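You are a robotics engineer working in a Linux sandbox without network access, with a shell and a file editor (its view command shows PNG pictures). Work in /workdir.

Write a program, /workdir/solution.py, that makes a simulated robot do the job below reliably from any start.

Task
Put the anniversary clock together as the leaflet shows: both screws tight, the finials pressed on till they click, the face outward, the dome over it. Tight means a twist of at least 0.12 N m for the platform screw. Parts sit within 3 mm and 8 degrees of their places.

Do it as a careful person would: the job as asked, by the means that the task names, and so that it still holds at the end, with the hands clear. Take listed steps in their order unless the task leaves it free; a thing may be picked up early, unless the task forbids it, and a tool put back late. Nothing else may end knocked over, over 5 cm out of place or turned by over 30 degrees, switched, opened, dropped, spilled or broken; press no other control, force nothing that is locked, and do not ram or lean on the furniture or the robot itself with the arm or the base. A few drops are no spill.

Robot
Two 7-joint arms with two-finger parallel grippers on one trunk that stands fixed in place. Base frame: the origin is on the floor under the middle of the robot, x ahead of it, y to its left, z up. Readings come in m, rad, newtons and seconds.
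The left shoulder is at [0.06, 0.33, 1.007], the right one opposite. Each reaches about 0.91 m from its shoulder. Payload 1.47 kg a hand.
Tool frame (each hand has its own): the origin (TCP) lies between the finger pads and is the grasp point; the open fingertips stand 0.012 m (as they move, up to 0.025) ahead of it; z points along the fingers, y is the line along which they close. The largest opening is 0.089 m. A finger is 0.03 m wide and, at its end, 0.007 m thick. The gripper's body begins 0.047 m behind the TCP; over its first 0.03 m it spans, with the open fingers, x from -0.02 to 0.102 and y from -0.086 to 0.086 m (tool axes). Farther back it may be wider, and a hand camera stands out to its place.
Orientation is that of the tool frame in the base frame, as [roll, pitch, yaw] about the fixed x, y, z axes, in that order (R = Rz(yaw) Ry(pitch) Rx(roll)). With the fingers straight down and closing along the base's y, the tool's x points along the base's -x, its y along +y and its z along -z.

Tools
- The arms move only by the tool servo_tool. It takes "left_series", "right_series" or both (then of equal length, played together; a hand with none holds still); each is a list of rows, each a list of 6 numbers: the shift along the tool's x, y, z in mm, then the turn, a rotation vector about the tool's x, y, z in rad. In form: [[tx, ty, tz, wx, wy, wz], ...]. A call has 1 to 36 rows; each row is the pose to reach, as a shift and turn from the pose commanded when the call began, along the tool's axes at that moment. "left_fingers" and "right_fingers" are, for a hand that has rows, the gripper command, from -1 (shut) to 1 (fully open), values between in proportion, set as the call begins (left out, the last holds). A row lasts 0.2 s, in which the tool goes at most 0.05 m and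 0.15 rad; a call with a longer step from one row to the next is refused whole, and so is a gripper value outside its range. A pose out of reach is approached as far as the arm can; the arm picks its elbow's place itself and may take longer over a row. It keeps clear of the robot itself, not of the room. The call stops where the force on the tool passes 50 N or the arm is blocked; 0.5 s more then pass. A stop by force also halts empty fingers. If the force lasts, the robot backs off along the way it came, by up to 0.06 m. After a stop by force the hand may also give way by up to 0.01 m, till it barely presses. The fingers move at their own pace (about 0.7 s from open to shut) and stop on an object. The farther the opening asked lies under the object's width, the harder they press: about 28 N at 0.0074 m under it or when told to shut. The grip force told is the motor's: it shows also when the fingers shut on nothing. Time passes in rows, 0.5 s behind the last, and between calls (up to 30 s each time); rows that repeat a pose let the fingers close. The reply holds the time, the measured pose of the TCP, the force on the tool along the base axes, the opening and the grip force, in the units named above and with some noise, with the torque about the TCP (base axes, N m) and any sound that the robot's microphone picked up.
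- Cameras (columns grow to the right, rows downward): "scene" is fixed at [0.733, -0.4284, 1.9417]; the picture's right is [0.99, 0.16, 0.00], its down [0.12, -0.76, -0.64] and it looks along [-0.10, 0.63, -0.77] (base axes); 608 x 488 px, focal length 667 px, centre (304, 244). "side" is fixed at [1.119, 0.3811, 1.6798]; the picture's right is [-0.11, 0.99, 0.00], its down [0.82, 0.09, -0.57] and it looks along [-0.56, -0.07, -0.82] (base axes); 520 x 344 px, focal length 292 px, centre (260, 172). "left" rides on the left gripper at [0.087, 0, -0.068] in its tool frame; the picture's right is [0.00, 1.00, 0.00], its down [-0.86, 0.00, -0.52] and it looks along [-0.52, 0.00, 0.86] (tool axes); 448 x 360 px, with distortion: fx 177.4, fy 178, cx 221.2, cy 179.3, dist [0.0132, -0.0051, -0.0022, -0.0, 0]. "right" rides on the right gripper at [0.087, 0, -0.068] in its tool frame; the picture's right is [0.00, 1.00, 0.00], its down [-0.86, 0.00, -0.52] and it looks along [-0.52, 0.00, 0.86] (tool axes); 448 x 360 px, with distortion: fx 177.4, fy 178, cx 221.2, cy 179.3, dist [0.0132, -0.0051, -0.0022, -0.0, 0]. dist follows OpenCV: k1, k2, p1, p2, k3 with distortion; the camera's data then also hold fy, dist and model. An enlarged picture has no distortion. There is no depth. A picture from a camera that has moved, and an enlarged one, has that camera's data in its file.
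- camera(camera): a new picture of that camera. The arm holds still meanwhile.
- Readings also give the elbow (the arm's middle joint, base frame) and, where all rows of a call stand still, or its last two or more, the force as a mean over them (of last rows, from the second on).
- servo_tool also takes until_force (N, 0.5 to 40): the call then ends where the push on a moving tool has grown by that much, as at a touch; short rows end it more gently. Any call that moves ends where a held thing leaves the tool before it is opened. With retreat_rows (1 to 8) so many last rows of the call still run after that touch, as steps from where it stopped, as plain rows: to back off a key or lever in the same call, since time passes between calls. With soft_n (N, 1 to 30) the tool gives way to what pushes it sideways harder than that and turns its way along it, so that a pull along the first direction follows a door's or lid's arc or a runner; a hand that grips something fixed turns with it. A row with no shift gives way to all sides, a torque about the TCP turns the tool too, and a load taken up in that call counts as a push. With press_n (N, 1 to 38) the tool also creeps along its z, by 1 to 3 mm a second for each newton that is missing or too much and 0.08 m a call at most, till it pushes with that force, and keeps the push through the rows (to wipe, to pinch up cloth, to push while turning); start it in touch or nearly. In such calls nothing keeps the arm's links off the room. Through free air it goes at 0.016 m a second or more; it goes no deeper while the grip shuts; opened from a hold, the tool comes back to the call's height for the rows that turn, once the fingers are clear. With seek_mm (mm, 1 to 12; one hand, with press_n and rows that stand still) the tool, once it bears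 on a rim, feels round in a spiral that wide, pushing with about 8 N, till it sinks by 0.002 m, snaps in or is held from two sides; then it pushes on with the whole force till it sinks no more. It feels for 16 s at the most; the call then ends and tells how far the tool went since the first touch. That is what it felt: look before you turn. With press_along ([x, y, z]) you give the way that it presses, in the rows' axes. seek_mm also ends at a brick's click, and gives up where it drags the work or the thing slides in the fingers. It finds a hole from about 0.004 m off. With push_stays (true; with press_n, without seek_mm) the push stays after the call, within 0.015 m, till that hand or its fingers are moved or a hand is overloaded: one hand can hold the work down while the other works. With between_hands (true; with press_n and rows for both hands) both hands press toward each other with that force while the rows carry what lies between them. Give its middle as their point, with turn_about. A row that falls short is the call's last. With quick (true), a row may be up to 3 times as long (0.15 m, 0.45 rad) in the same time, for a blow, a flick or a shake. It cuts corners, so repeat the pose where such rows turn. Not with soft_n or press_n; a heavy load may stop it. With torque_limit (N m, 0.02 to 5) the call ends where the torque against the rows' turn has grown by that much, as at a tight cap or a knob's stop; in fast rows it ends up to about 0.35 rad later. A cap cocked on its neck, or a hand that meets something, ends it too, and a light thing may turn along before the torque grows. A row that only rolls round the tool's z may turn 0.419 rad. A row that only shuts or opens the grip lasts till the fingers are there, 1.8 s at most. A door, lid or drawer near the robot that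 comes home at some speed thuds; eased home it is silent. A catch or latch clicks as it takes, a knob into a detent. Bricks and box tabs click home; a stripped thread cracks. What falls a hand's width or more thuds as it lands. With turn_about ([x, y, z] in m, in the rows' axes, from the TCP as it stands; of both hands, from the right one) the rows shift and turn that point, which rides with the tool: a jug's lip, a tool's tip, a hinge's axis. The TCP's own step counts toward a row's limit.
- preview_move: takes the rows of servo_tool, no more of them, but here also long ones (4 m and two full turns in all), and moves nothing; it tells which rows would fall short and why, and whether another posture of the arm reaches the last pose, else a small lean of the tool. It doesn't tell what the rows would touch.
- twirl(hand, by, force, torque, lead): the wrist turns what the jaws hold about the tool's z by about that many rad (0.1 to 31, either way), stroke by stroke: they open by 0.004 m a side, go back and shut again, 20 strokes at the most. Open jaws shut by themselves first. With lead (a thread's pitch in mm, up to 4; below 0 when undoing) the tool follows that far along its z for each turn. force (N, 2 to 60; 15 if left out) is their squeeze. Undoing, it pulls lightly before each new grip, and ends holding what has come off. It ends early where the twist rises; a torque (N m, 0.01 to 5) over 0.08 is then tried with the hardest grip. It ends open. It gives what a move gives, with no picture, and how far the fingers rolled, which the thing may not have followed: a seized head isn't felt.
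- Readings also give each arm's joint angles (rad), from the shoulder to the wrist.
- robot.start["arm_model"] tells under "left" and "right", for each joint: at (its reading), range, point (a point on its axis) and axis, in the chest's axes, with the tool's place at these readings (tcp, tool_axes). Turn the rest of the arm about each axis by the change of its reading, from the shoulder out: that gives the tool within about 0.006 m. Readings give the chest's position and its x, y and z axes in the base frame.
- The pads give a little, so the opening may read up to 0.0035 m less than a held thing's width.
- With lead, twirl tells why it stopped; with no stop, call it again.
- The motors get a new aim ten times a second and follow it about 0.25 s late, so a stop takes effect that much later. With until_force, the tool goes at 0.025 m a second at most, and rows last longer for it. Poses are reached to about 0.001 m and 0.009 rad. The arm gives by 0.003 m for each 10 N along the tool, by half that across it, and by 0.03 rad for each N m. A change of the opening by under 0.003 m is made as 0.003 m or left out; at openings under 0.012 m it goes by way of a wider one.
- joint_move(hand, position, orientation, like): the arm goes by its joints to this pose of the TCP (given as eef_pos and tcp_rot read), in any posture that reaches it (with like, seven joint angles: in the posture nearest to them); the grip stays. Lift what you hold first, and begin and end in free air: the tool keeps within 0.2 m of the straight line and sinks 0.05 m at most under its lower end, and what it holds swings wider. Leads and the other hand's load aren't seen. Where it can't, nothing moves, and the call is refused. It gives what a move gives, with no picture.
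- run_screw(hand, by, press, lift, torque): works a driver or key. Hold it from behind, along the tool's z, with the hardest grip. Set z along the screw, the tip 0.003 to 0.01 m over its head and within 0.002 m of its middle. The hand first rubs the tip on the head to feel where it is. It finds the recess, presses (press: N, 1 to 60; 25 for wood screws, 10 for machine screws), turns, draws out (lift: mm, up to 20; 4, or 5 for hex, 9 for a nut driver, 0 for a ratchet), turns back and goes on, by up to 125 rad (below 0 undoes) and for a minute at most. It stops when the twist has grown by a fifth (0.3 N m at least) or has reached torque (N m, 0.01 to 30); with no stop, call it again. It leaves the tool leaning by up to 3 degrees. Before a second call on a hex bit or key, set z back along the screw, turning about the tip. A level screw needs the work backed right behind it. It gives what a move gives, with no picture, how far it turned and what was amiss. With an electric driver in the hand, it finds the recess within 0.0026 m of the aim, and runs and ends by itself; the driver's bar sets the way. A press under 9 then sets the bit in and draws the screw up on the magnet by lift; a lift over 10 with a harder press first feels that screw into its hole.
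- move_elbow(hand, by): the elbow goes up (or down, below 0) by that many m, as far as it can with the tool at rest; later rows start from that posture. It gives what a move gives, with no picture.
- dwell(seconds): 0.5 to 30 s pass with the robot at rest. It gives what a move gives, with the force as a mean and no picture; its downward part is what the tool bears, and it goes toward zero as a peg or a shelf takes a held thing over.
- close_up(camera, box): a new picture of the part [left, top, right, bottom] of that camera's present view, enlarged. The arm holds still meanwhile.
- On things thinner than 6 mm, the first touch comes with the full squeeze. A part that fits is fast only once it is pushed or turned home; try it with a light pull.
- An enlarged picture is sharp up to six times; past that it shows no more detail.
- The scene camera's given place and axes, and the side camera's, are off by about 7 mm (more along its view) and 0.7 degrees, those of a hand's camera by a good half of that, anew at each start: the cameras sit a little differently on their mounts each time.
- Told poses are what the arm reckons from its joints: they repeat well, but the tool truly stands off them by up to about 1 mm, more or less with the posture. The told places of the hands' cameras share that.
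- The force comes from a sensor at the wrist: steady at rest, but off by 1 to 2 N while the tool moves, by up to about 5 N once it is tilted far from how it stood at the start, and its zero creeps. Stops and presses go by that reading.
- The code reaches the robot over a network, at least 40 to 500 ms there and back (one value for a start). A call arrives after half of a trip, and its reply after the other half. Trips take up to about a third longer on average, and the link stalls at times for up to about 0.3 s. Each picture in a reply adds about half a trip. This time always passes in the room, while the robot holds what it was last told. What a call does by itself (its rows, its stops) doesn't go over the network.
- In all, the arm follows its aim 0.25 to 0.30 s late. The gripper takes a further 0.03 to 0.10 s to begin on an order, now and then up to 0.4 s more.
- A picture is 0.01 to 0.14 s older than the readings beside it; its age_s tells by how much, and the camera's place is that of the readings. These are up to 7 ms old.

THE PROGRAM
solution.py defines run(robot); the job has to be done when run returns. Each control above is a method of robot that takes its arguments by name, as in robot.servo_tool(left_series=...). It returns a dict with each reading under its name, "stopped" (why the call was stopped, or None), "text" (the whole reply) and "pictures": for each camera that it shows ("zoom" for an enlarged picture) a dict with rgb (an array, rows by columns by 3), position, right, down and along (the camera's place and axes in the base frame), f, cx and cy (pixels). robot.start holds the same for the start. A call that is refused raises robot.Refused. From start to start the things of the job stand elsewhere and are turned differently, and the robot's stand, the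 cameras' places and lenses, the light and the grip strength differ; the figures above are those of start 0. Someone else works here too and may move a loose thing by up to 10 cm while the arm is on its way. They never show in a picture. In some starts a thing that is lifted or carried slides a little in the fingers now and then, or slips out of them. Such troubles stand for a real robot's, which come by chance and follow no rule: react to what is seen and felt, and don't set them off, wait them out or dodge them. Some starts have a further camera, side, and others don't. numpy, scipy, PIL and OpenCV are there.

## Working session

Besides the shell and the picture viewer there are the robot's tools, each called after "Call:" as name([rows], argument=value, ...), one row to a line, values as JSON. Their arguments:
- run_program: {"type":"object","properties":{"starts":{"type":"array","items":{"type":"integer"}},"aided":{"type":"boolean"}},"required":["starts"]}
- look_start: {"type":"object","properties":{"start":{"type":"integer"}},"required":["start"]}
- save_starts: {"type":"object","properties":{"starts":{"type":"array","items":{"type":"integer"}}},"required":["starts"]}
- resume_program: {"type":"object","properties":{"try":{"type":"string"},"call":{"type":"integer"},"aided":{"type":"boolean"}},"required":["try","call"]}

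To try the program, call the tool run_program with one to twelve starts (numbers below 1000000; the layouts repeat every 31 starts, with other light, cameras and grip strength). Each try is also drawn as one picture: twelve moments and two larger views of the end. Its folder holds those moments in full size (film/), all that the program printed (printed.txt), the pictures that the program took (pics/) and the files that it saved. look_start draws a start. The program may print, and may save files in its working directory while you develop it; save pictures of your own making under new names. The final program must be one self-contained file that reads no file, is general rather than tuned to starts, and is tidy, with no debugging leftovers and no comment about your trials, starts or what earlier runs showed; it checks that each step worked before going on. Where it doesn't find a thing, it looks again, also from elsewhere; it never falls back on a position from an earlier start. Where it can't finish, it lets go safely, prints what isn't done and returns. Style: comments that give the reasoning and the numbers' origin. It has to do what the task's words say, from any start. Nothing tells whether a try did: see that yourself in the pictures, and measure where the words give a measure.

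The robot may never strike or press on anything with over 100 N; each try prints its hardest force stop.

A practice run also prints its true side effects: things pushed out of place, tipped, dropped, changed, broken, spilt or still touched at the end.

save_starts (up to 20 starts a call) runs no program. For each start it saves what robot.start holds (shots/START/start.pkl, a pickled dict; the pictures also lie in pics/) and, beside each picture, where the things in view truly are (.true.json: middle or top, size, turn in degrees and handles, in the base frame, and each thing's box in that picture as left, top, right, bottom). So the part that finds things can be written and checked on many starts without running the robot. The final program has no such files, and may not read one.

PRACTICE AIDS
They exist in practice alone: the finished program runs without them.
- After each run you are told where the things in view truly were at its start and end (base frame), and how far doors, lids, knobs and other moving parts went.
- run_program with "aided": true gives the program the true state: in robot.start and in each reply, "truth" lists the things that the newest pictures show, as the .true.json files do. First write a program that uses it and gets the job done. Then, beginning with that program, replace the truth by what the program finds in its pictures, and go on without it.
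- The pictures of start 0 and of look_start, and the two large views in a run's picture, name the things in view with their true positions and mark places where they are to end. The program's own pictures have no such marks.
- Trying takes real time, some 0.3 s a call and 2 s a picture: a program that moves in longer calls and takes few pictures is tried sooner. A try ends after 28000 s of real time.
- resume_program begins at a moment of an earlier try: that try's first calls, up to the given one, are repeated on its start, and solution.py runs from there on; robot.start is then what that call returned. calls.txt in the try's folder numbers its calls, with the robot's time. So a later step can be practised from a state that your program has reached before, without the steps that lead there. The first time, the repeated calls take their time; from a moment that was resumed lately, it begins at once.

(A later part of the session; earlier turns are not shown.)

View /tmp/a.png

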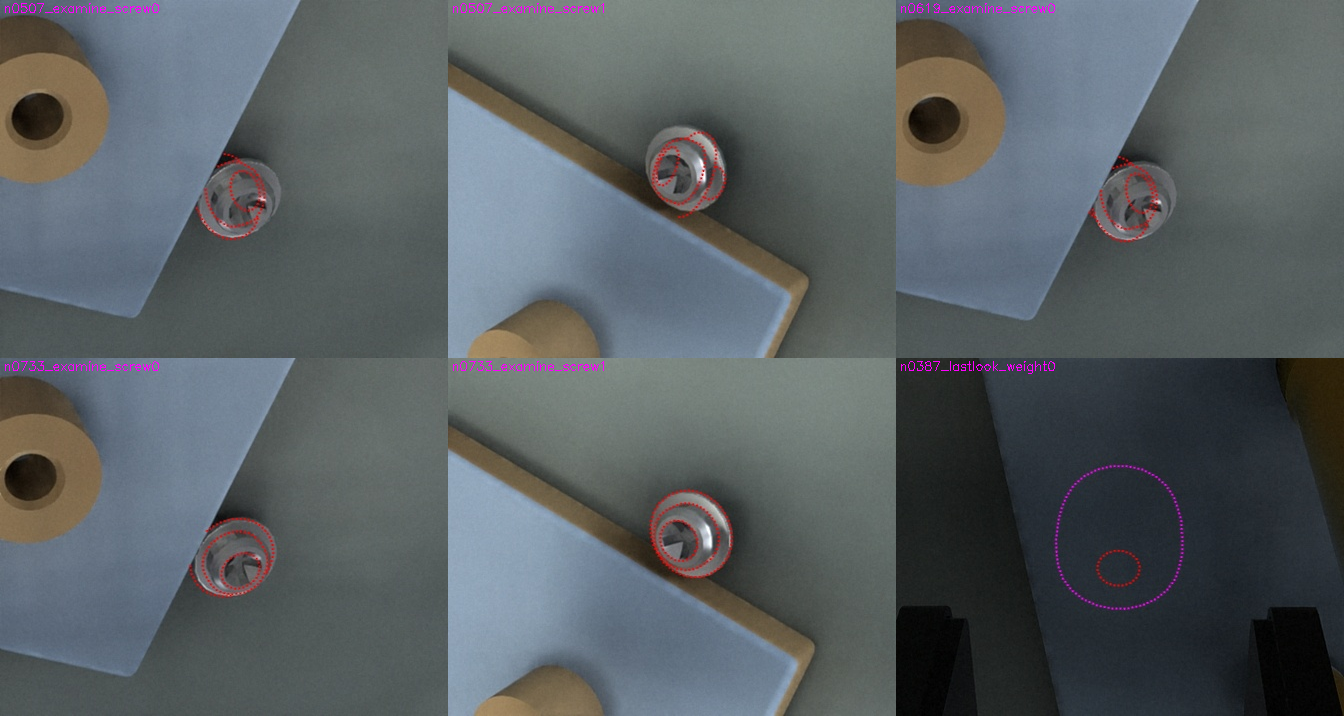

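```bash
cd /workdir; ls; wc -l src/*.py
```

```text
dev
pics
runs
shots
solution.py
src
start0
    99 src/a_geom.py
    87 src/b_solid.py
   187 src/c_models.py
   246 src/d_vision.py
   207 src/e_arm.py
   416 src/f_world.py
   270 src/g_find.py
   449 src/h_hands.py
   592 src/i_job.py
  2553 total
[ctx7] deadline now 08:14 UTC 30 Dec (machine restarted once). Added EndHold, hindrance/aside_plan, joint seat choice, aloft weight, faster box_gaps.
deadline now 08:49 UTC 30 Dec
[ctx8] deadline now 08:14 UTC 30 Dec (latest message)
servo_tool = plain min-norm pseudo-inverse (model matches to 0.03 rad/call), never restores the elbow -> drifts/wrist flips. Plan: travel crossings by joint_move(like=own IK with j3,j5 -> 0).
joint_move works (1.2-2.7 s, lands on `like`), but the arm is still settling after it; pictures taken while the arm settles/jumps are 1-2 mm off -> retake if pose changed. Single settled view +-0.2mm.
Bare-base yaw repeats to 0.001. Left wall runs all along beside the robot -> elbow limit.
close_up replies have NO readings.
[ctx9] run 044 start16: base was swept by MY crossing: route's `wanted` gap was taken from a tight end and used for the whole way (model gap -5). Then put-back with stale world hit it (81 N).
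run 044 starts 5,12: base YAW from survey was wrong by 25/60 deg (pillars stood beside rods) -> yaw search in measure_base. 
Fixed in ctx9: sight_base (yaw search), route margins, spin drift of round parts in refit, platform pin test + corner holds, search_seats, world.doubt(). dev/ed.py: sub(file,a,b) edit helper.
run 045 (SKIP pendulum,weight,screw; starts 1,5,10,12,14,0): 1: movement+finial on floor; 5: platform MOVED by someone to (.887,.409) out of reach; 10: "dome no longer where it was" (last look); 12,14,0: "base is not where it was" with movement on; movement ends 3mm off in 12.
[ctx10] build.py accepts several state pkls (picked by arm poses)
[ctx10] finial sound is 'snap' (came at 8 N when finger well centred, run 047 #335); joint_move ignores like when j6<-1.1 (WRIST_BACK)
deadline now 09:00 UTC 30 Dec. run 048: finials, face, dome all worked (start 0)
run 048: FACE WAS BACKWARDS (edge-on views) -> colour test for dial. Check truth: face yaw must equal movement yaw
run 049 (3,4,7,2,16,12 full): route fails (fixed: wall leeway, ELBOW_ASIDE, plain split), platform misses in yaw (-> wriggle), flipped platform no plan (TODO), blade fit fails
```

```bash
cd /workdir; cat src/i_job.py
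```

```text
# ---------------------------------------------------------------- the job

class Seat:
    """Where a part goes on its host, and how far above that place it meets its socket, pin or rod (mm)."""

    def __init__(self, name, host, place, entry, clear=None):
        self.kind, self.host, self.offset = KINDS[name], host, shift(*np.array(place) * MM)
        self.entry, self.clear = entry * MM, (clear or entry) * MM    # from clear up it can move sideways
        self.thing, self.snug, self.tight = None, False, False


def leaflet_steps():
    platform = PLINTH + PILLAR_HEIGHT
    return [Seat("pendulum", "base", (0, 0, PLINTH), 7),
            *[Seat("weight", "pendulum", (x * ARM_PIN, y * ARM_PIN, ARM_TOP), 13.3)
              for x, y in ((1, 1), (-1, -1), (1, -1), (-1, 1))],
            *[Seat("pillar", "base", (s * ROD, 0, PLINTH), ROD_TOP - PLINTH) for s in SIDES],
            Seat("platform", "base", (0, 0, platform), ROD_TOP - platform),
            *[Seat("screw", "base", (s * ROD, 0, platform + PLATFORM_THICK - SHANK), SHANK) for s in SIDES],
            Seat("movement", "platform", (0, 0, PLATFORM_THICK), 8.3),
            *[Seat("finial", "movement", (s * 17, 2, CASE_TOP), 6.5) for s in SIDES],
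            Seat("face", "movement", (0, -13, 3), 18.3),
            Seat("dome", "base", (0, 0, LEDGE), PLINTH - LEDGE, 150)]


def laid_level(thing):
    """The same pose for a round part, spun so that its y axis is level: pads then close level on it too."""
    T = thing.pose
    if thing.kind.round and abs(T[2, 2]) < 0.9995:
        return frame(T[:3, 3], T[:3, 2], UP)
    return T


class Planner(Scout):
    def __init__(self, robot):
        super().__init__(robot)
        self.seats = leaflet_steps()
        self.screws = [seat for seat in self.seats if seat.kind.name == "screw"]
        self.cradle = None    # how the screwdriver lay on its board
        self.detours = 0      # since a part was last fitted; each makes the next one less welcome

    def host(self, seat):
        return next((other.thing for other in self.seats if other.kind.name == seat.host), self.base)

    def goal(self, seat):
        return self.host(seat).pose @ seat.offset

    def takes(self, arm, thing, grips, skew=0.0):
        """With a skew, the fingers come wider open and turned by that much, and swing the part round as they close."""
        about, poses = shift(*thing.middle), laid_level(thing) @ thing.kind.symmetry
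        poses = np.concatenate([about @ turn(z=yaw) @ inv(about) @ poses for yaw in {skew, -skew}])
        spare = OPEN_BY + 1.4 * min(thing.solid.radius, 0.025) * np.sin(skew)
        return Stances(arm, self.room(arm, [thing]), grips, poses, 0.04, spare, 10 * skew)

    def puts(self, arm, things, seat):
        # From low down the camera sees neither pin nor hole.
        grips = [g for g in seat.kind.grips if not g.point[0] and g.camera_high
                 and (seat.kind.name != "screw" or g.axial and g.width < 0.01)]
        turns = spins(2) if seat.kind.name == "movement" else seat.kind.symmetry
        return Stances(arm, self.room(arm, things), grips, self.goal(seat) @ turns, seat.clear + 0.025, LET_GO_BY)

    def spots(self, thing, arms, away_from):
        """Free, flat places on the table where these arms work at ease, and their costs."""
        world = self.world
        radius = max(lengths(apply(rest, thing.solid.points)[:, :2]).max() for rest in thing.kind.rests)
        # Clear of the walls, and no nearer to the table's edge than the boards are: a round part may roll.
        grid = np.array(list(itertools.product(np.arange(radius - 0.6, 0.6 - radius, 0.01),
                                               np.arange(radius - 0.13, 0.25, 0.01), [0])))
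        places, rim = apply(world.centre, grid), ConvexHull(world.top).equations
        places[:, 2] = world.ground(places)
        points = Room(world, [thing]).fine
        room = cKDTree(points[:, :2]).query(places[:, :2])[0] - radius
        tall = cKDTree(points[points[:, 2] > world.table + 0.05, :2]).query(places[:, :2])[0] - radius
        cost = (10 * np.maximum(0.04 - room, 0) + 8 * np.maximum(0.11 - tall, 0) + 5 * np.maximum(-0.06 - grid[:, 1], 0)
                + 10 * np.maximum(np.abs(grid[:, 0]) - 0.4, 0) + 0.5 * lengths(places - thing.middle))
        cost[(room < 0.006) | ((places[:, :2] @ rim[:, :2].T + rim[:, 2]).max(1) > -radius - 0.02)] = np.inf
        for arm in arms:
            cost += 12 * np.maximum(lengths((places - arm.shoulder)[:, :2]) - 0.62 - 2 * radius, 0)
        for other in away_from:    # and off the side from which a hand comes to it
            near = other.middle + np.outer([0, 0.06, 0.12], unit(self.nearer_arm(other.middle).shoulder - other.middle))
            apart = lengths((places[:, None] - near)[..., :2]).min(1)
            cost += 15 * np.maximum(0.06 + 2 * radius + 0.8 * other.solid.radius - apart, 0)
        if away_from:
            cost[lengths((places - thing.middle)[:, :2]) < 0.05] = np.inf
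        chosen = []
        for i in np.argsort(cost):
            if len(chosen) < 6 and np.isfinite(cost[i]) and all(norm(places[i] - places[k]) > 0.035 for k in chosen):
                chosen.append(i)
        return places[chosen], cost[chosen]

    @staticmethod
    def handier_rests(thing):
        """The ways to set a part down that are no worse than its present one, and their costs."""
        kind, now = thing.kind, thing.kind.nearest_rest(thing.pose)
        rests = [(rest, 2.5 * k) for k, rest in enumerate(kind.rests[:now + 1])]
        # The fingers are 31 mm wide, so a small part that is turned far over hangs clear of the table and is let go there.
        if kind.name == "weight" and now:
            rests += [(raised(kind.rests[0], height * MM), height / 8) for height in (5, 8)]
        if kind.name == "screw" and now == 2:
            # The hand can't turn it all the way, but at under 80 degrees its weight tips it onto shank and flange.
            rests = rests[2:] + [(raised(kind.resting(tilt), height * MM), tilt / 12 + height / 12 - 5)
                                 for tilt in (64, 70, 76) for height in (14, 20, 26, 32)]
        return rests

    def staging_plan(self, arm, thing, fitter, away_from=()):
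        """Set the part down in a handier rest, or at least at a handier place."""
        kind, rests, options = thing.kind, self.handier_rests(thing), []
        for place, cost in zip(*self.spots(thing, {arm, fitter}, away_from)):
            to_fitter = unit((fitter.shoulder - place) * [1, 1, 0])
            for (rest, more), yaw, flip in itertools.product(rests, ROUND, spins(min(len(kind.symmetry), 2))):
                pose = shift(*place) @ yaw @ rest @ flip
                # A part that leans or lies is easiest to take with its top toward the shoulder.
                askew = norm(pose[:2, 2]) - pose[:3, 2] @ to_fitter
                unchanged = angle(pose[:3, 2], thing.pose[:3, 2]) < 0.4 and norm(place - thing.middle) < 0.07
                options.append((pose, cost + more + 0.6 * askew + 4 * unchanged))
        if not options:
            return Plan()
        poses, costs = map(np.array, zip(*options))
        puts, plan = Stances(arm, self.room(arm, [thing]), kind.grips, poses, 0.03, LET_GO_BY, costs), Plan()
        swings = abs(thing.pose[2, 2]) < 0.99 if kind.round else kind.name != "platform"    # that one is too long
        for skew in (0, 0.3, 0.55):
            if plan.cost > costs.min() + 10 * skew + 2 and (not skew or swings):
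                plan = cheapest([plan, best_plan(thing, self.takes(arm, thing, kind.grips, skew), puts)])
        return plan

    def plan(self, arms, things, seats):
        """The next carry. Of like parts the most awkward goes first, while it still has the choice of seats.

        It goes straight to a seat if that is nearly as easy as the seat allows; else it is set down for a better grip.
        """
        puts = {(arm, seat): self.puts(arm, things, seat) for arm in self.arms for seat in seats}
        ideal, plans = cheapest(best_plan(None, put) for put in puts.values()), []
        for thing in things:
            takes = {arm: self.takes(arm, thing, puts[arm, seats[0]].grips) for arm in arms}
            plan = cheapest(best_plan(thing, takes[arm], puts[arm, seat], seat=seat) for arm in arms for seat in seats)
            if ideal.arm and plan.cost > ideal.cost + 2 + self.detours:
                detour = cheapest(self.staging_plan(arm, thing, ideal.arm) for arm in arms)
                detour.cost += ideal.cost + 1
                plan = detour if detour.cost + self.detours < plan.cost else plan
            plans.append(plan)
        plan = max(plans, key=lambda plan: plan.cost if plan.arm else 0)
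        self.note("plan", seats[0].kind.name, ideal.arm and ideal.arm.name, ideal.cost, plan.arm and plan.arm.name, plan.cost,
                  "direct" if plan.seat else "staged", plan.grip and to_row(inv(plan.grip.pose)) * 1000)
        return plan

    def aside_plan(self, arms, thing, wanted):
        """Out of the way of the wanted part above all, and of the clock and the other loose parts."""
        others = [other for other in self.world.parts if not other.host and other is not thing]
        return cheapest(self.staging_plan(arm, thing, arm, [wanted] + others) for arm in arms)

    def hindrance(self, thing, planning, cost):
        """A loose neighbour that, put aside, makes a plan much cheaper; alone if possible, else as the first of several."""
        parts = self.world.parts
        near = sorted((other for other in parts if not other.host and other not in (self.base, thing)),
                      key=lambda other: norm((other.middle - thing.middle)[:2]) - 1.8 * other.solid.radius)[:3]
        asides = [plan for other in near for plan in [self.aside_plan(self.arms, other, thing)] if plan.arm]
        for gone, aside in itertools.product(([], [plan.thing for plan in asides]), asides):
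            self.world.parts = [other for other in parts if other not in gone + [aside.thing]]
            self.world.parts.append(part(aside.thing.kind.name, aside.put))
            freed = planning(self.arms, [thing]).cost
            self.world.parts = parts
            self.note("without", aside.thing.kind.name, len(gone), cost, freed)
            if freed < cost - 3:
                return aside.thing
        return None

    def driver_plan(self, arms, driver):
        """A grip in which the driver can be taken, and given a stroke on each screw that is still to be tightened."""
        grips = [g for g in driver.kind.grips if g.camera_high]
        plan = cheapest(best_plan(driver, self.takes(arm, driver, grips), *[
            Strokes(arm, self.room(arm, [driver]), grips, raised(self.goal(seat), 0.006) @ ROUND, 0.012, 0)
            for seat in self.screws if not seat.tight]) for arm in arms)
        self.note("plan driver", plan.arm and plan.arm.name, plan.cost, plan.grip and to_row(inv(plan.grip.pose)) * 1000)
        return plan

    def stowing_plan(self, arms, driver):
        grips, home = driver.kind.grips, self.world.boards[1].pose @ self.cradle
        return cheapest(best_plan(driver, self.takes(arm, driver, grips),
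                                  Stances(arm, self.room(arm, [driver]), grips, home @ ROUND, 0.03, LET_GO_BY))
                        for arm in arms)


class Fitter(Planner):
    HARD = 7    # a plan's cost from which it has several tight spots

    def take(self, things, planning, clearings=2):
        """Choose a part and a grip, look closely, choose the grip again by what was seen, and pick the part up."""
        if not things:
            raise Trouble("the part is nowhere to be seen")
        first = planning(self.arms, things)
        thing = first.thing or things[0]
        views = self.examine(first.arm or self.nearer_arm(thing.middle), thing)
        if thing.solid is SCREWDRIVER and self.cradle is None:
            self.cradle = inv(self.world.boards[1].pose) @ thing.pose
        plan = planning([first.arm], [thing]) if first.arm else first
        if plan.cost > first.cost + 1 or not plan.arm:
            plan = planning(self.arms, [thing])
        other = clearings and plan.cost > self.HARD and self.hindrance(thing, planning, plan.cost)
        if other:
            aside = self.take([other], lambda arms, _: self.aside_plan(arms, other, thing), 0)
            self.set_down(aside.arm, aside.put)
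            return self.take([thing], planning, clearings - 1)
        if not plan.arm:
            raise Trouble(f"no hand can take the {thing.kind.name} as it lies")
        self.pick(plan, views)
        return plan

    def bring(self, seats):
        """One carry: to one of these like seats, or to a place for a better grip."""
        if len(self.loose(seats[0].kind)) < len(seats) and self.search_seats(seats):
            return
        if seats[0].kind.name == "platform":
            self.sight_rods()
        plan = self.take(self.loose(seats[0].kind), lambda arms, things: self.plan(arms, things, seats))
        if plan.seat:
            self.insert(plan.arm, plan.seat)
            self.detours = 0
        else:
            self.set_down(plan.arm, plan.put)
            self.detours += 1

    def search_seats(self, seats):
        """A part that is missing from the table may have dropped onto its place. Returns whether one sits there well."""
        for seat in seats:
            goal, views = self.goal(seat), []
            thing = part(seat.kind.name, goal)
            for _ in range(2):
                views.append(self.look(self.nearer_arm(thing.middle), thing.middle, thing.solid.radius + 0.004, views))
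            thing.pose, share = max((self.refit(thing, views, FREE, 2 * MM, raised(goal, lift))
                                     for lift in np.arange(0, min(seat.entry, 0.012) + 0.003, 0.003)), key=lambda fitted: fitted[1])
            self.note("on seat", thing, thing.pose, views, share, to_row(inv(goal) @ thing.pose) * 1000)
            if share > 0.55 and all(norm(other.middle - thing.middle) > 0.005 for other in self.loose(seat.kind)):
                self.world.parts.append(thing)
                off = (thing.pose - goal)[:3, 3]
                if (norm(off[:2]) < 1.2 * MM and angle(thing.pose[:3, 2], UP) < 0.1
                        and off[2] < (SHANK + 0.3 if seat in self.screws else 2) * MM):
                    thing.pose, thing.host, seat.thing = goal, self.host(seat), thing
                    return True
        return False

    def glimpse(self, arm, point, radius):
        view = self.snap(arm, point, radius)
        view.hidden_by += [(thing.solid, view.tool @ pose) for thing, pose in filter(None, [arm.held])]
        return view

    def measure_host(self, arm, seat):
        """Fit what this seat is on in the held part's own view, so that the camera's errors cancel."""
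        base, host = self.base, self.host(seat)
        if host.solid in (BASE, PENDULUM):    # from higher seats the base is hidden
< truncated lines 250-305 >
...me, spin = arm.held[0], seat.kind.name, inv(self.goal(seat)) @ arm.plan.put

        def tool(height):
            return shift(*nudge[:2], height) @ self.goal(seat) @ spin @ inv(arm.held[1])

        def look():
            self.in_hand(arm)
            self.measure_host(arm, seat)
            if name in ("screw", "finial"):
                self.aim_at(arm, [seat])

        nudge = np.zeros(3)
        self.travel(arm, tool(seat.clear + 0.025), tool(seat.clear + 0.012))
        self.link.sounds = ""
        if seat.clear > seat.entry:
            look()
            self.line_up(arm, tool(seat.clear + 0.003))
            self.move(arm, tool(seat.entry + 0.012), step=5 * MM, until_force=5)
        # Holes and pins have about 0.6 mm of play; after two misses, places that far aside are tried all round.
        for nudge in [nudge, nudge] + [0.7 * MM * level(k * np.pi / 3) for k in (0, 3, 1, 4, 2, 5)]:
            look()
            self.line_up(arm, tool(seat.entry + 0.003))
            self.feel_hold(arm)
            if (self.stand if name == "screw" else self.lower)(arm, seat, tool):
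                break
            self.move(arm, raised(arm.aim, seat.entry + 0.012 - self.short_by(arm, tool)), step=0.008)
        else:
            self.move(arm, tool(seat.clear + 0.025), step=0.015)
            raise Trouble(f"the {name} does not go onto its place")
        self.let_go(arm)
        thing.pose, thing.host, seat.thing = self.goal(seat) @ spin, self.host(seat), thing
        seat.snug = name == "finial" and self.link.clicked
        if name != "screw":
            self.confirm(arm, seat)

    @staticmethod
    def short_by(arm, tool):
        return arm.pose[2, 3] - tool(0)[2, 3]

    def lower(self, arm, seat, tool):
        """Down onto the seat: gently, then firmly enough for a chamfer to guide the part, then feeling round.

        A part that is well on its pin or in its socket counts as put on: let go, it finds its own way down,
        while lifting it again would pull out what it is stuck on.
        """
        well_on, touched = max(seat.entry - 0.004, 1.5 * MM), False
        for force in (4, 9):
            poses = [arm.aim]
            for height, step in ((seat.entry - 0.004, 1.2 * MM), (0.002, 5 * MM), (-0.004 - 0.0003 * force, MM)):
                if height < self.short_by(arm, tool) - MM:
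                    poses += between(poses[-1], tool(height), step)
            touched = bool(arm.play(poses[1:], until_force=force)) or touched
            self.note("lowered", touched, (arm.pose[:3, 3] - tool(0)[:3, 3]) * 1000, arm.reading("force"))
            # After a touch the arm gives way a little, so a seated part reads up to 1.5 mm high.
            if self.short_by(arm, tool) < min(well_on, 2.2 * MM):
                return touched
            if seat.kind.name == "platform":    # a firm push on one end would only tilt it between the pads
                return False
        if self.short_by(arm, tool) > well_on:
            why = arm.play([arm.aim] * 2, press_n=8, seek_mm=2, press_along=[float(v) for v in -arm.pose[2, :3]])
            self.note("sought", why, (arm.pose[:3, 3] - tool(0)[:3, 3]) * 1000, arm.reading("force"))
        return self.short_by(arm, tool) < well_on

    def press_home(self, seat):
        """Press on the finial's point with the end of a finger, harder and harder, till it clicks."""
        point = np.array([0, 0, FINIAL.high[2]])
        grips = [Grip(shift(*point) @ turn(y=np.pi + lean) @ shift(0, s * FINGER_END, -fingertip(0)), point, 0, 8 * abs(lean))
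                 for lean in (0, 0.1, -0.1, 0.2, -0.2) for s in SIDES]
        plan = cheapest(best_plan(None, Stances(arm, self.room(arm, [seat.thing]), grips, self.goal(seat) @ ROUND, 0.012, 0))
                        for arm in self.arms)
        if not plan.arm:
            raise Trouble("no hand reaches the finial")
        arm, spin = plan.arm, inv(self.goal(seat)) @ plan.put

        def tool(height):
            return raised(self.goal(seat) @ spin @ plan.grip.pose, height)

        self.travel(arm, tool(0.02), tool(0.012), opening=0)
        self.measure_host(arm, seat)
        self.move(arm, tool(0.012), tool(0.008), step=0.004)
        self.link.sounds = ""
        arm.go(tool(-0.003), step=MM, until_force=2)
        self.note("touched", plan.cost, (arm.pose[:3, 3] - tool(0)[:3, 3]) * 1000, arm.reading("force"), arm.opening)
        # Under load the arm gives sideways too, which would cock the finial on its pin; so each step steers back.
        end, pushed = apply(inv(plan.grip.pose), point), np.zeros(3)
        first = apply(arm.pose, end)
        for k in range(1, 30):
            drift = apply(arm.pose, end) - first
            if self.link.clicked or arm.reading("force")[2] > 43 or norm(drift) > 4 * MM:
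                break
            step = np.r_[pushed[:2] / (k + 1) - drift[:2], -0.7 * MM]
            arm.nudge(step)
            pushed += step
            self.note("pressed", pushed * 1000, (apply(arm.pose, end) - first) * 1000, arm.reading("force"))
        arm.nudge(0.002 * UP - pushed)
        self.move(arm, raised(arm.aim, 0.025), step=0.008)
        seat.snug = self.link.clicked
        self.confirm(arm, seat)

    def confirm(self, arm, seat):
        """See that the part has come to sit in its place; if not, it counts as loose again."""
        thing, views = seat.thing, []
        for prior in (belief([0.001, 0.001, 0.001, 0.02, 0.02, 0.03]), FREE, FREE):
            views.append(self.look(arm, thing.middle, thing.solid.radius, views) if views
                         else self.snap(arm, thing.middle, thing.solid.radius + 0.008))
            pose, share = self.refit(thing, views, prior, 2 * MM)
            off, tilt = norm(apply(pose, thing.solid.middle) - thing.middle), angle(pose[:3, 2], thing.pose[:3, 2])
            self.note("confirm", thing, pose, views[-1:], share, to_row(inv(thing.pose) @ pose) * 1000)
            if thing.solid is DOME:    # its height hardly shows from above, but was felt
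                off = norm((pose - thing.pose)[:2, 3])
            if share > 0.4 and off < 2.2 * MM and (tilt < 0.06 or thing.solid is WEIGHT) and (
                    thing.solid is not PLATFORM or all(self.sight_mark(arm, screw) is not None for screw in self.screws)):
                return
        thing.pose, thing.host, seat.thing = pose, None, None
        if share < 0.4:
            raise Trouble(f"the {seat.kind.name} has not stayed in its place")

    # ------------------------------------------------------------ the screws

    def stand(self, arm, seat, tool):
        """Stand the screw in the mouth of its rod; it goes in by a millimetre or so, and must then be turned."""
        touched = arm.go(tool(-0.001), step=0.8 * MM, until_force=3)
        self.note("stood", bool(touched), (arm.pose[:3, 3] - tool(0)[:3, 3]) * 1000, arm.reading("force"))
        return touched and self.short_by(arm, tool) < SHANK * MM + 1.2 * MM

    def run_down(self, seat):
        """Turn the screw with the fingertips till its flange meets the platform."""
        top, along = apply(self.goal(seat), [0, 0, SHANK * MM]), self.goal(seat)[:3, 0]
        arm, T = min(((arm, frame(top, -UP, s * along)) for arm in self.arms for s in SIDES),
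                     key=lambda pair: pair[0].strain(raised(pair[1], 0.04), 1) + norm(pair[0].pose[:3, 3] - top))

        def tool(height, opening):
            return raised(T, height + fingertip(opening))

        # The head's straight flank is only 2 mm high, so the tips first feel for the platform beside it.
        self.travel(arm, tool(0.03, 0.018), tool(0.012, 0.018), opening=0.018)
        self.move(arm, tool(0.004, 0.018), step=0.004)
        why = arm.go(tool(-0.003, 0.018), step=0.8 * MM, until_force=2)
        floor = (arm.pose[:3, 3] - tool(0, arm.opening)[:3, 3])[2]
        self.note("platform at", bool(why), floor * 1000, arm.opening, arm.reading("force"))
        self.move(arm, tool(floor + 0.01, 0.009), tool(floor + 0.0034, 0.009), step=0.004)
        arm.grip(0)
        self.note("head", arm.opening, (arm.pose[:3, 3] - tool(floor, arm.opening)[:3, 3]) * 1000, arm.reading("force"))
        if abs(arm.opening - 0.009) > 1.5 * MM:
            seat.thing.host = seat.thing = None
            raise Trouble("the screw does not stand in its hole")
        for _ in range(7):
            why = arm.use("twirl", hand=arm.name, by=2 * np.pi, lead=0.8, force=20, torque=0.05)
            self.note("twirled", why, arm.opening, (arm.pose[:3, 3] - tool(floor, 0.009)[:3, 3]) * 1000, arm.twist(arm.pose))
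            if why:
                break
        arm.grip(0.018)
        self.move(arm, raised(arm.aim, 0.01), raised(arm.aim, 0.04), step=0.015)
        seat.snug = bool(why)

    def tighten(self):
        plan = self.take(self.loose(KINDS["screwdriver"]), lambda arms, things: self.driver_plan(arms, things[0]))
        for seat, start in zip([seat for seat in self.screws if not seat.tight], plan.poses[1:]):
            self.drive(plan.arm, seat, start)
        self.set_down(plan.arm, plan.taken)

    def stowed(self):
        home = self.world.boards[1].pose @ self.cradle
        return any(norm(driver.middle - apply(home, driver.solid.middle)) < 0.015
                   and angle(driver.pose[:3, 2], home[:3, 2]) < 0.25 for driver in self.loose(KINDS["screwdriver"]))

    def stow(self):
        plan = self.take(self.loose(KINDS["screwdriver"]), lambda arms, things: self.stowing_plan(arms, things[0]))
        self.set_down(plan.arm, plan.put)

    def sight_blade(self, arm):
        """The handle can only have swung between the pads; the blade itself shows best by how much."""
        prior = belief([1e-4, 1e-4, 1e-4, 0.005, 0.04, 1e-3], self.pads(arm))
        driver, before = arm.held
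        view = self.snap(arm, apply(arm.pose @ before, BLADE.middle), 0.015)
        pose, share = fit(BLADE, view.tool @ before, [view], prior, reach=2 * MM)
        self.note("blade", Thing(BLADE, pose), pose, [view], share, (pose - view.tool @ before)[:3, 3] * 1000)
        if share < 0.35:
            raise Trouble("the driver's blade is not where it should be")
        arm.held = driver, inv(view.tool) @ pose

    def load_on_tip(self, arm, readings):
        """Force and torque at the driver's tip in the tool's axes, in which the sensor's bias stays the same."""
        loads = []
        for k in range(readings):
            if k:
                self.link.call("dwell", seconds=0.5)
            force, torque = (arm.reading(key) @ arm.pose[:3, :3] for key in ("force", "ft_torque"))
            loads.append(np.r_[force, torque - np.cross(arm.held[1][:3, 3], force)])
        return np.mean(loads, axis=0)

    def drive(self, arm, seat, start):
        spin = inv(raised(self.goal(seat), 0.006)) @ start

        def tool(height):
            return raised(self.goal(seat) @ spin @ inv(arm.held[1]), SCREW.high[2] + height)

        def twist(readings):
            return (self.load_on_tip(arm, readings) - zero)[3:] @ arm.held[1][:3, 2]

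        self.travel(arm, tool(0.03), tool(0.012))
        self.in_hand(arm)
        self.measure_host(arm, seat)
        for _ in range(6):
            for _ in range(2):
                self.move(arm, tool(0.012))
                self.sight_blade(arm)
            self.aim_at(arm, [seat])
            self.line_up(arm, tool(0.003))
            zero = self.load_on_tip(arm, 5)
            arm.go(tool(-0.006), step=MM, until_force=4)
            down, tip = [float(v) for v in -arm.pose[2, :3]], [float(v) for v in arm.held[1][:3, 3]]
            for k in range(15):
                off = apply(arm.pose, tip) - apply(self.goal(seat), [0, 0, SCREW.high[2]])
                self.note("stroke", k, off * 1000, twist(1))
                if norm(off[:2]) > 2.5 * MM or off[2] < -5 * MM:
                    break
                rows = [[0, 0, 0] + [v * a for v in down] for a in (0.04, 0.08, 0.12)]
                arm.use("servo_tool", **{f"{arm.name}_series": rows}, press_n=9, press_along=down, turn_about=tip,
                        push_stays=True)
                seat.tight = twist(1) > 0.2 and twist(4) > 0.25
                if seat.tight:
                    break
            self.note("stroked", seat.tight, twist(1))
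            self.move(arm, raised(arm.aim, 0.006), raised(arm.aim, 0.016), step=0.004)
            if seat.tight:
                return
        raise Trouble("the screw does not get tight")


class Job(Fitter):
    TRIES = 9    # for each step; a part may need three carries even when nothing goes wrong

    def undone(self):
        """What is still to do, in the leaflet's order: (words, action)."""
        for name, like in itertools.groupby(self.seats, lambda seat: seat.kind.name):
            like = list(like)
            free = [seat for seat in like if not seat.thing]
            for number, seat in enumerate(like, 1):
                if seat.thing and not seat.snug and name == "screw":
                    yield f"run down screw {number}", functools.partial(self.run_down, seat)
                if seat.thing and not seat.snug and name == "finial":
                    yield f"press finial {number} home", functools.partial(self.press_home, seat)
            if free:
                yield f"fit the {name} ({len(free)} to go)", functools.partial(self.bring, free)
            if name == "screw" and not all(screw.tight for screw in self.screws):
                yield "tighten the screws", self.tighten
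        if self.cradle is not None and not self.stowed():
            yield "put the screwdriver back", self.stow

    def work(self):
        """After any trouble the hands are freed and the table is surveyed anew; if it goes on, from other sides."""
        tries, troubles, surveyed = collections.Counter(), 0, False
        for words, action in iter(lambda: next(self.undone(), None), None):
            tries[words] += 1
            if tries[words] > self.TRIES:
                return
            self.note("step", words)
            try:
                if not self.world:
                    self.glance()
                if not surveyed:
                    self.survey(afresh=troubles > 1)
                    surveyed = True
                action()
                troubles = 0
            except Trouble as trouble:
                print(f"While trying to {words}: {trouble}.")
                troubles, surveyed = troubles + 1, False
                if self.world:
                    self.free_hands()

    def finish(self):
        if self.world:
            self.free_hands()
            for arm in self.arms:
                with contextlib.suppress(Trouble):
                    self.park(arm)
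        left = [words for words, _ in self.undone()]
        print("Not done: " + "; ".join(left) + "." if left else "The clock is put together.")


def run(robot):
    job = Job(robot)
    try:
        job.work()
    finally:
        job.finish()
```

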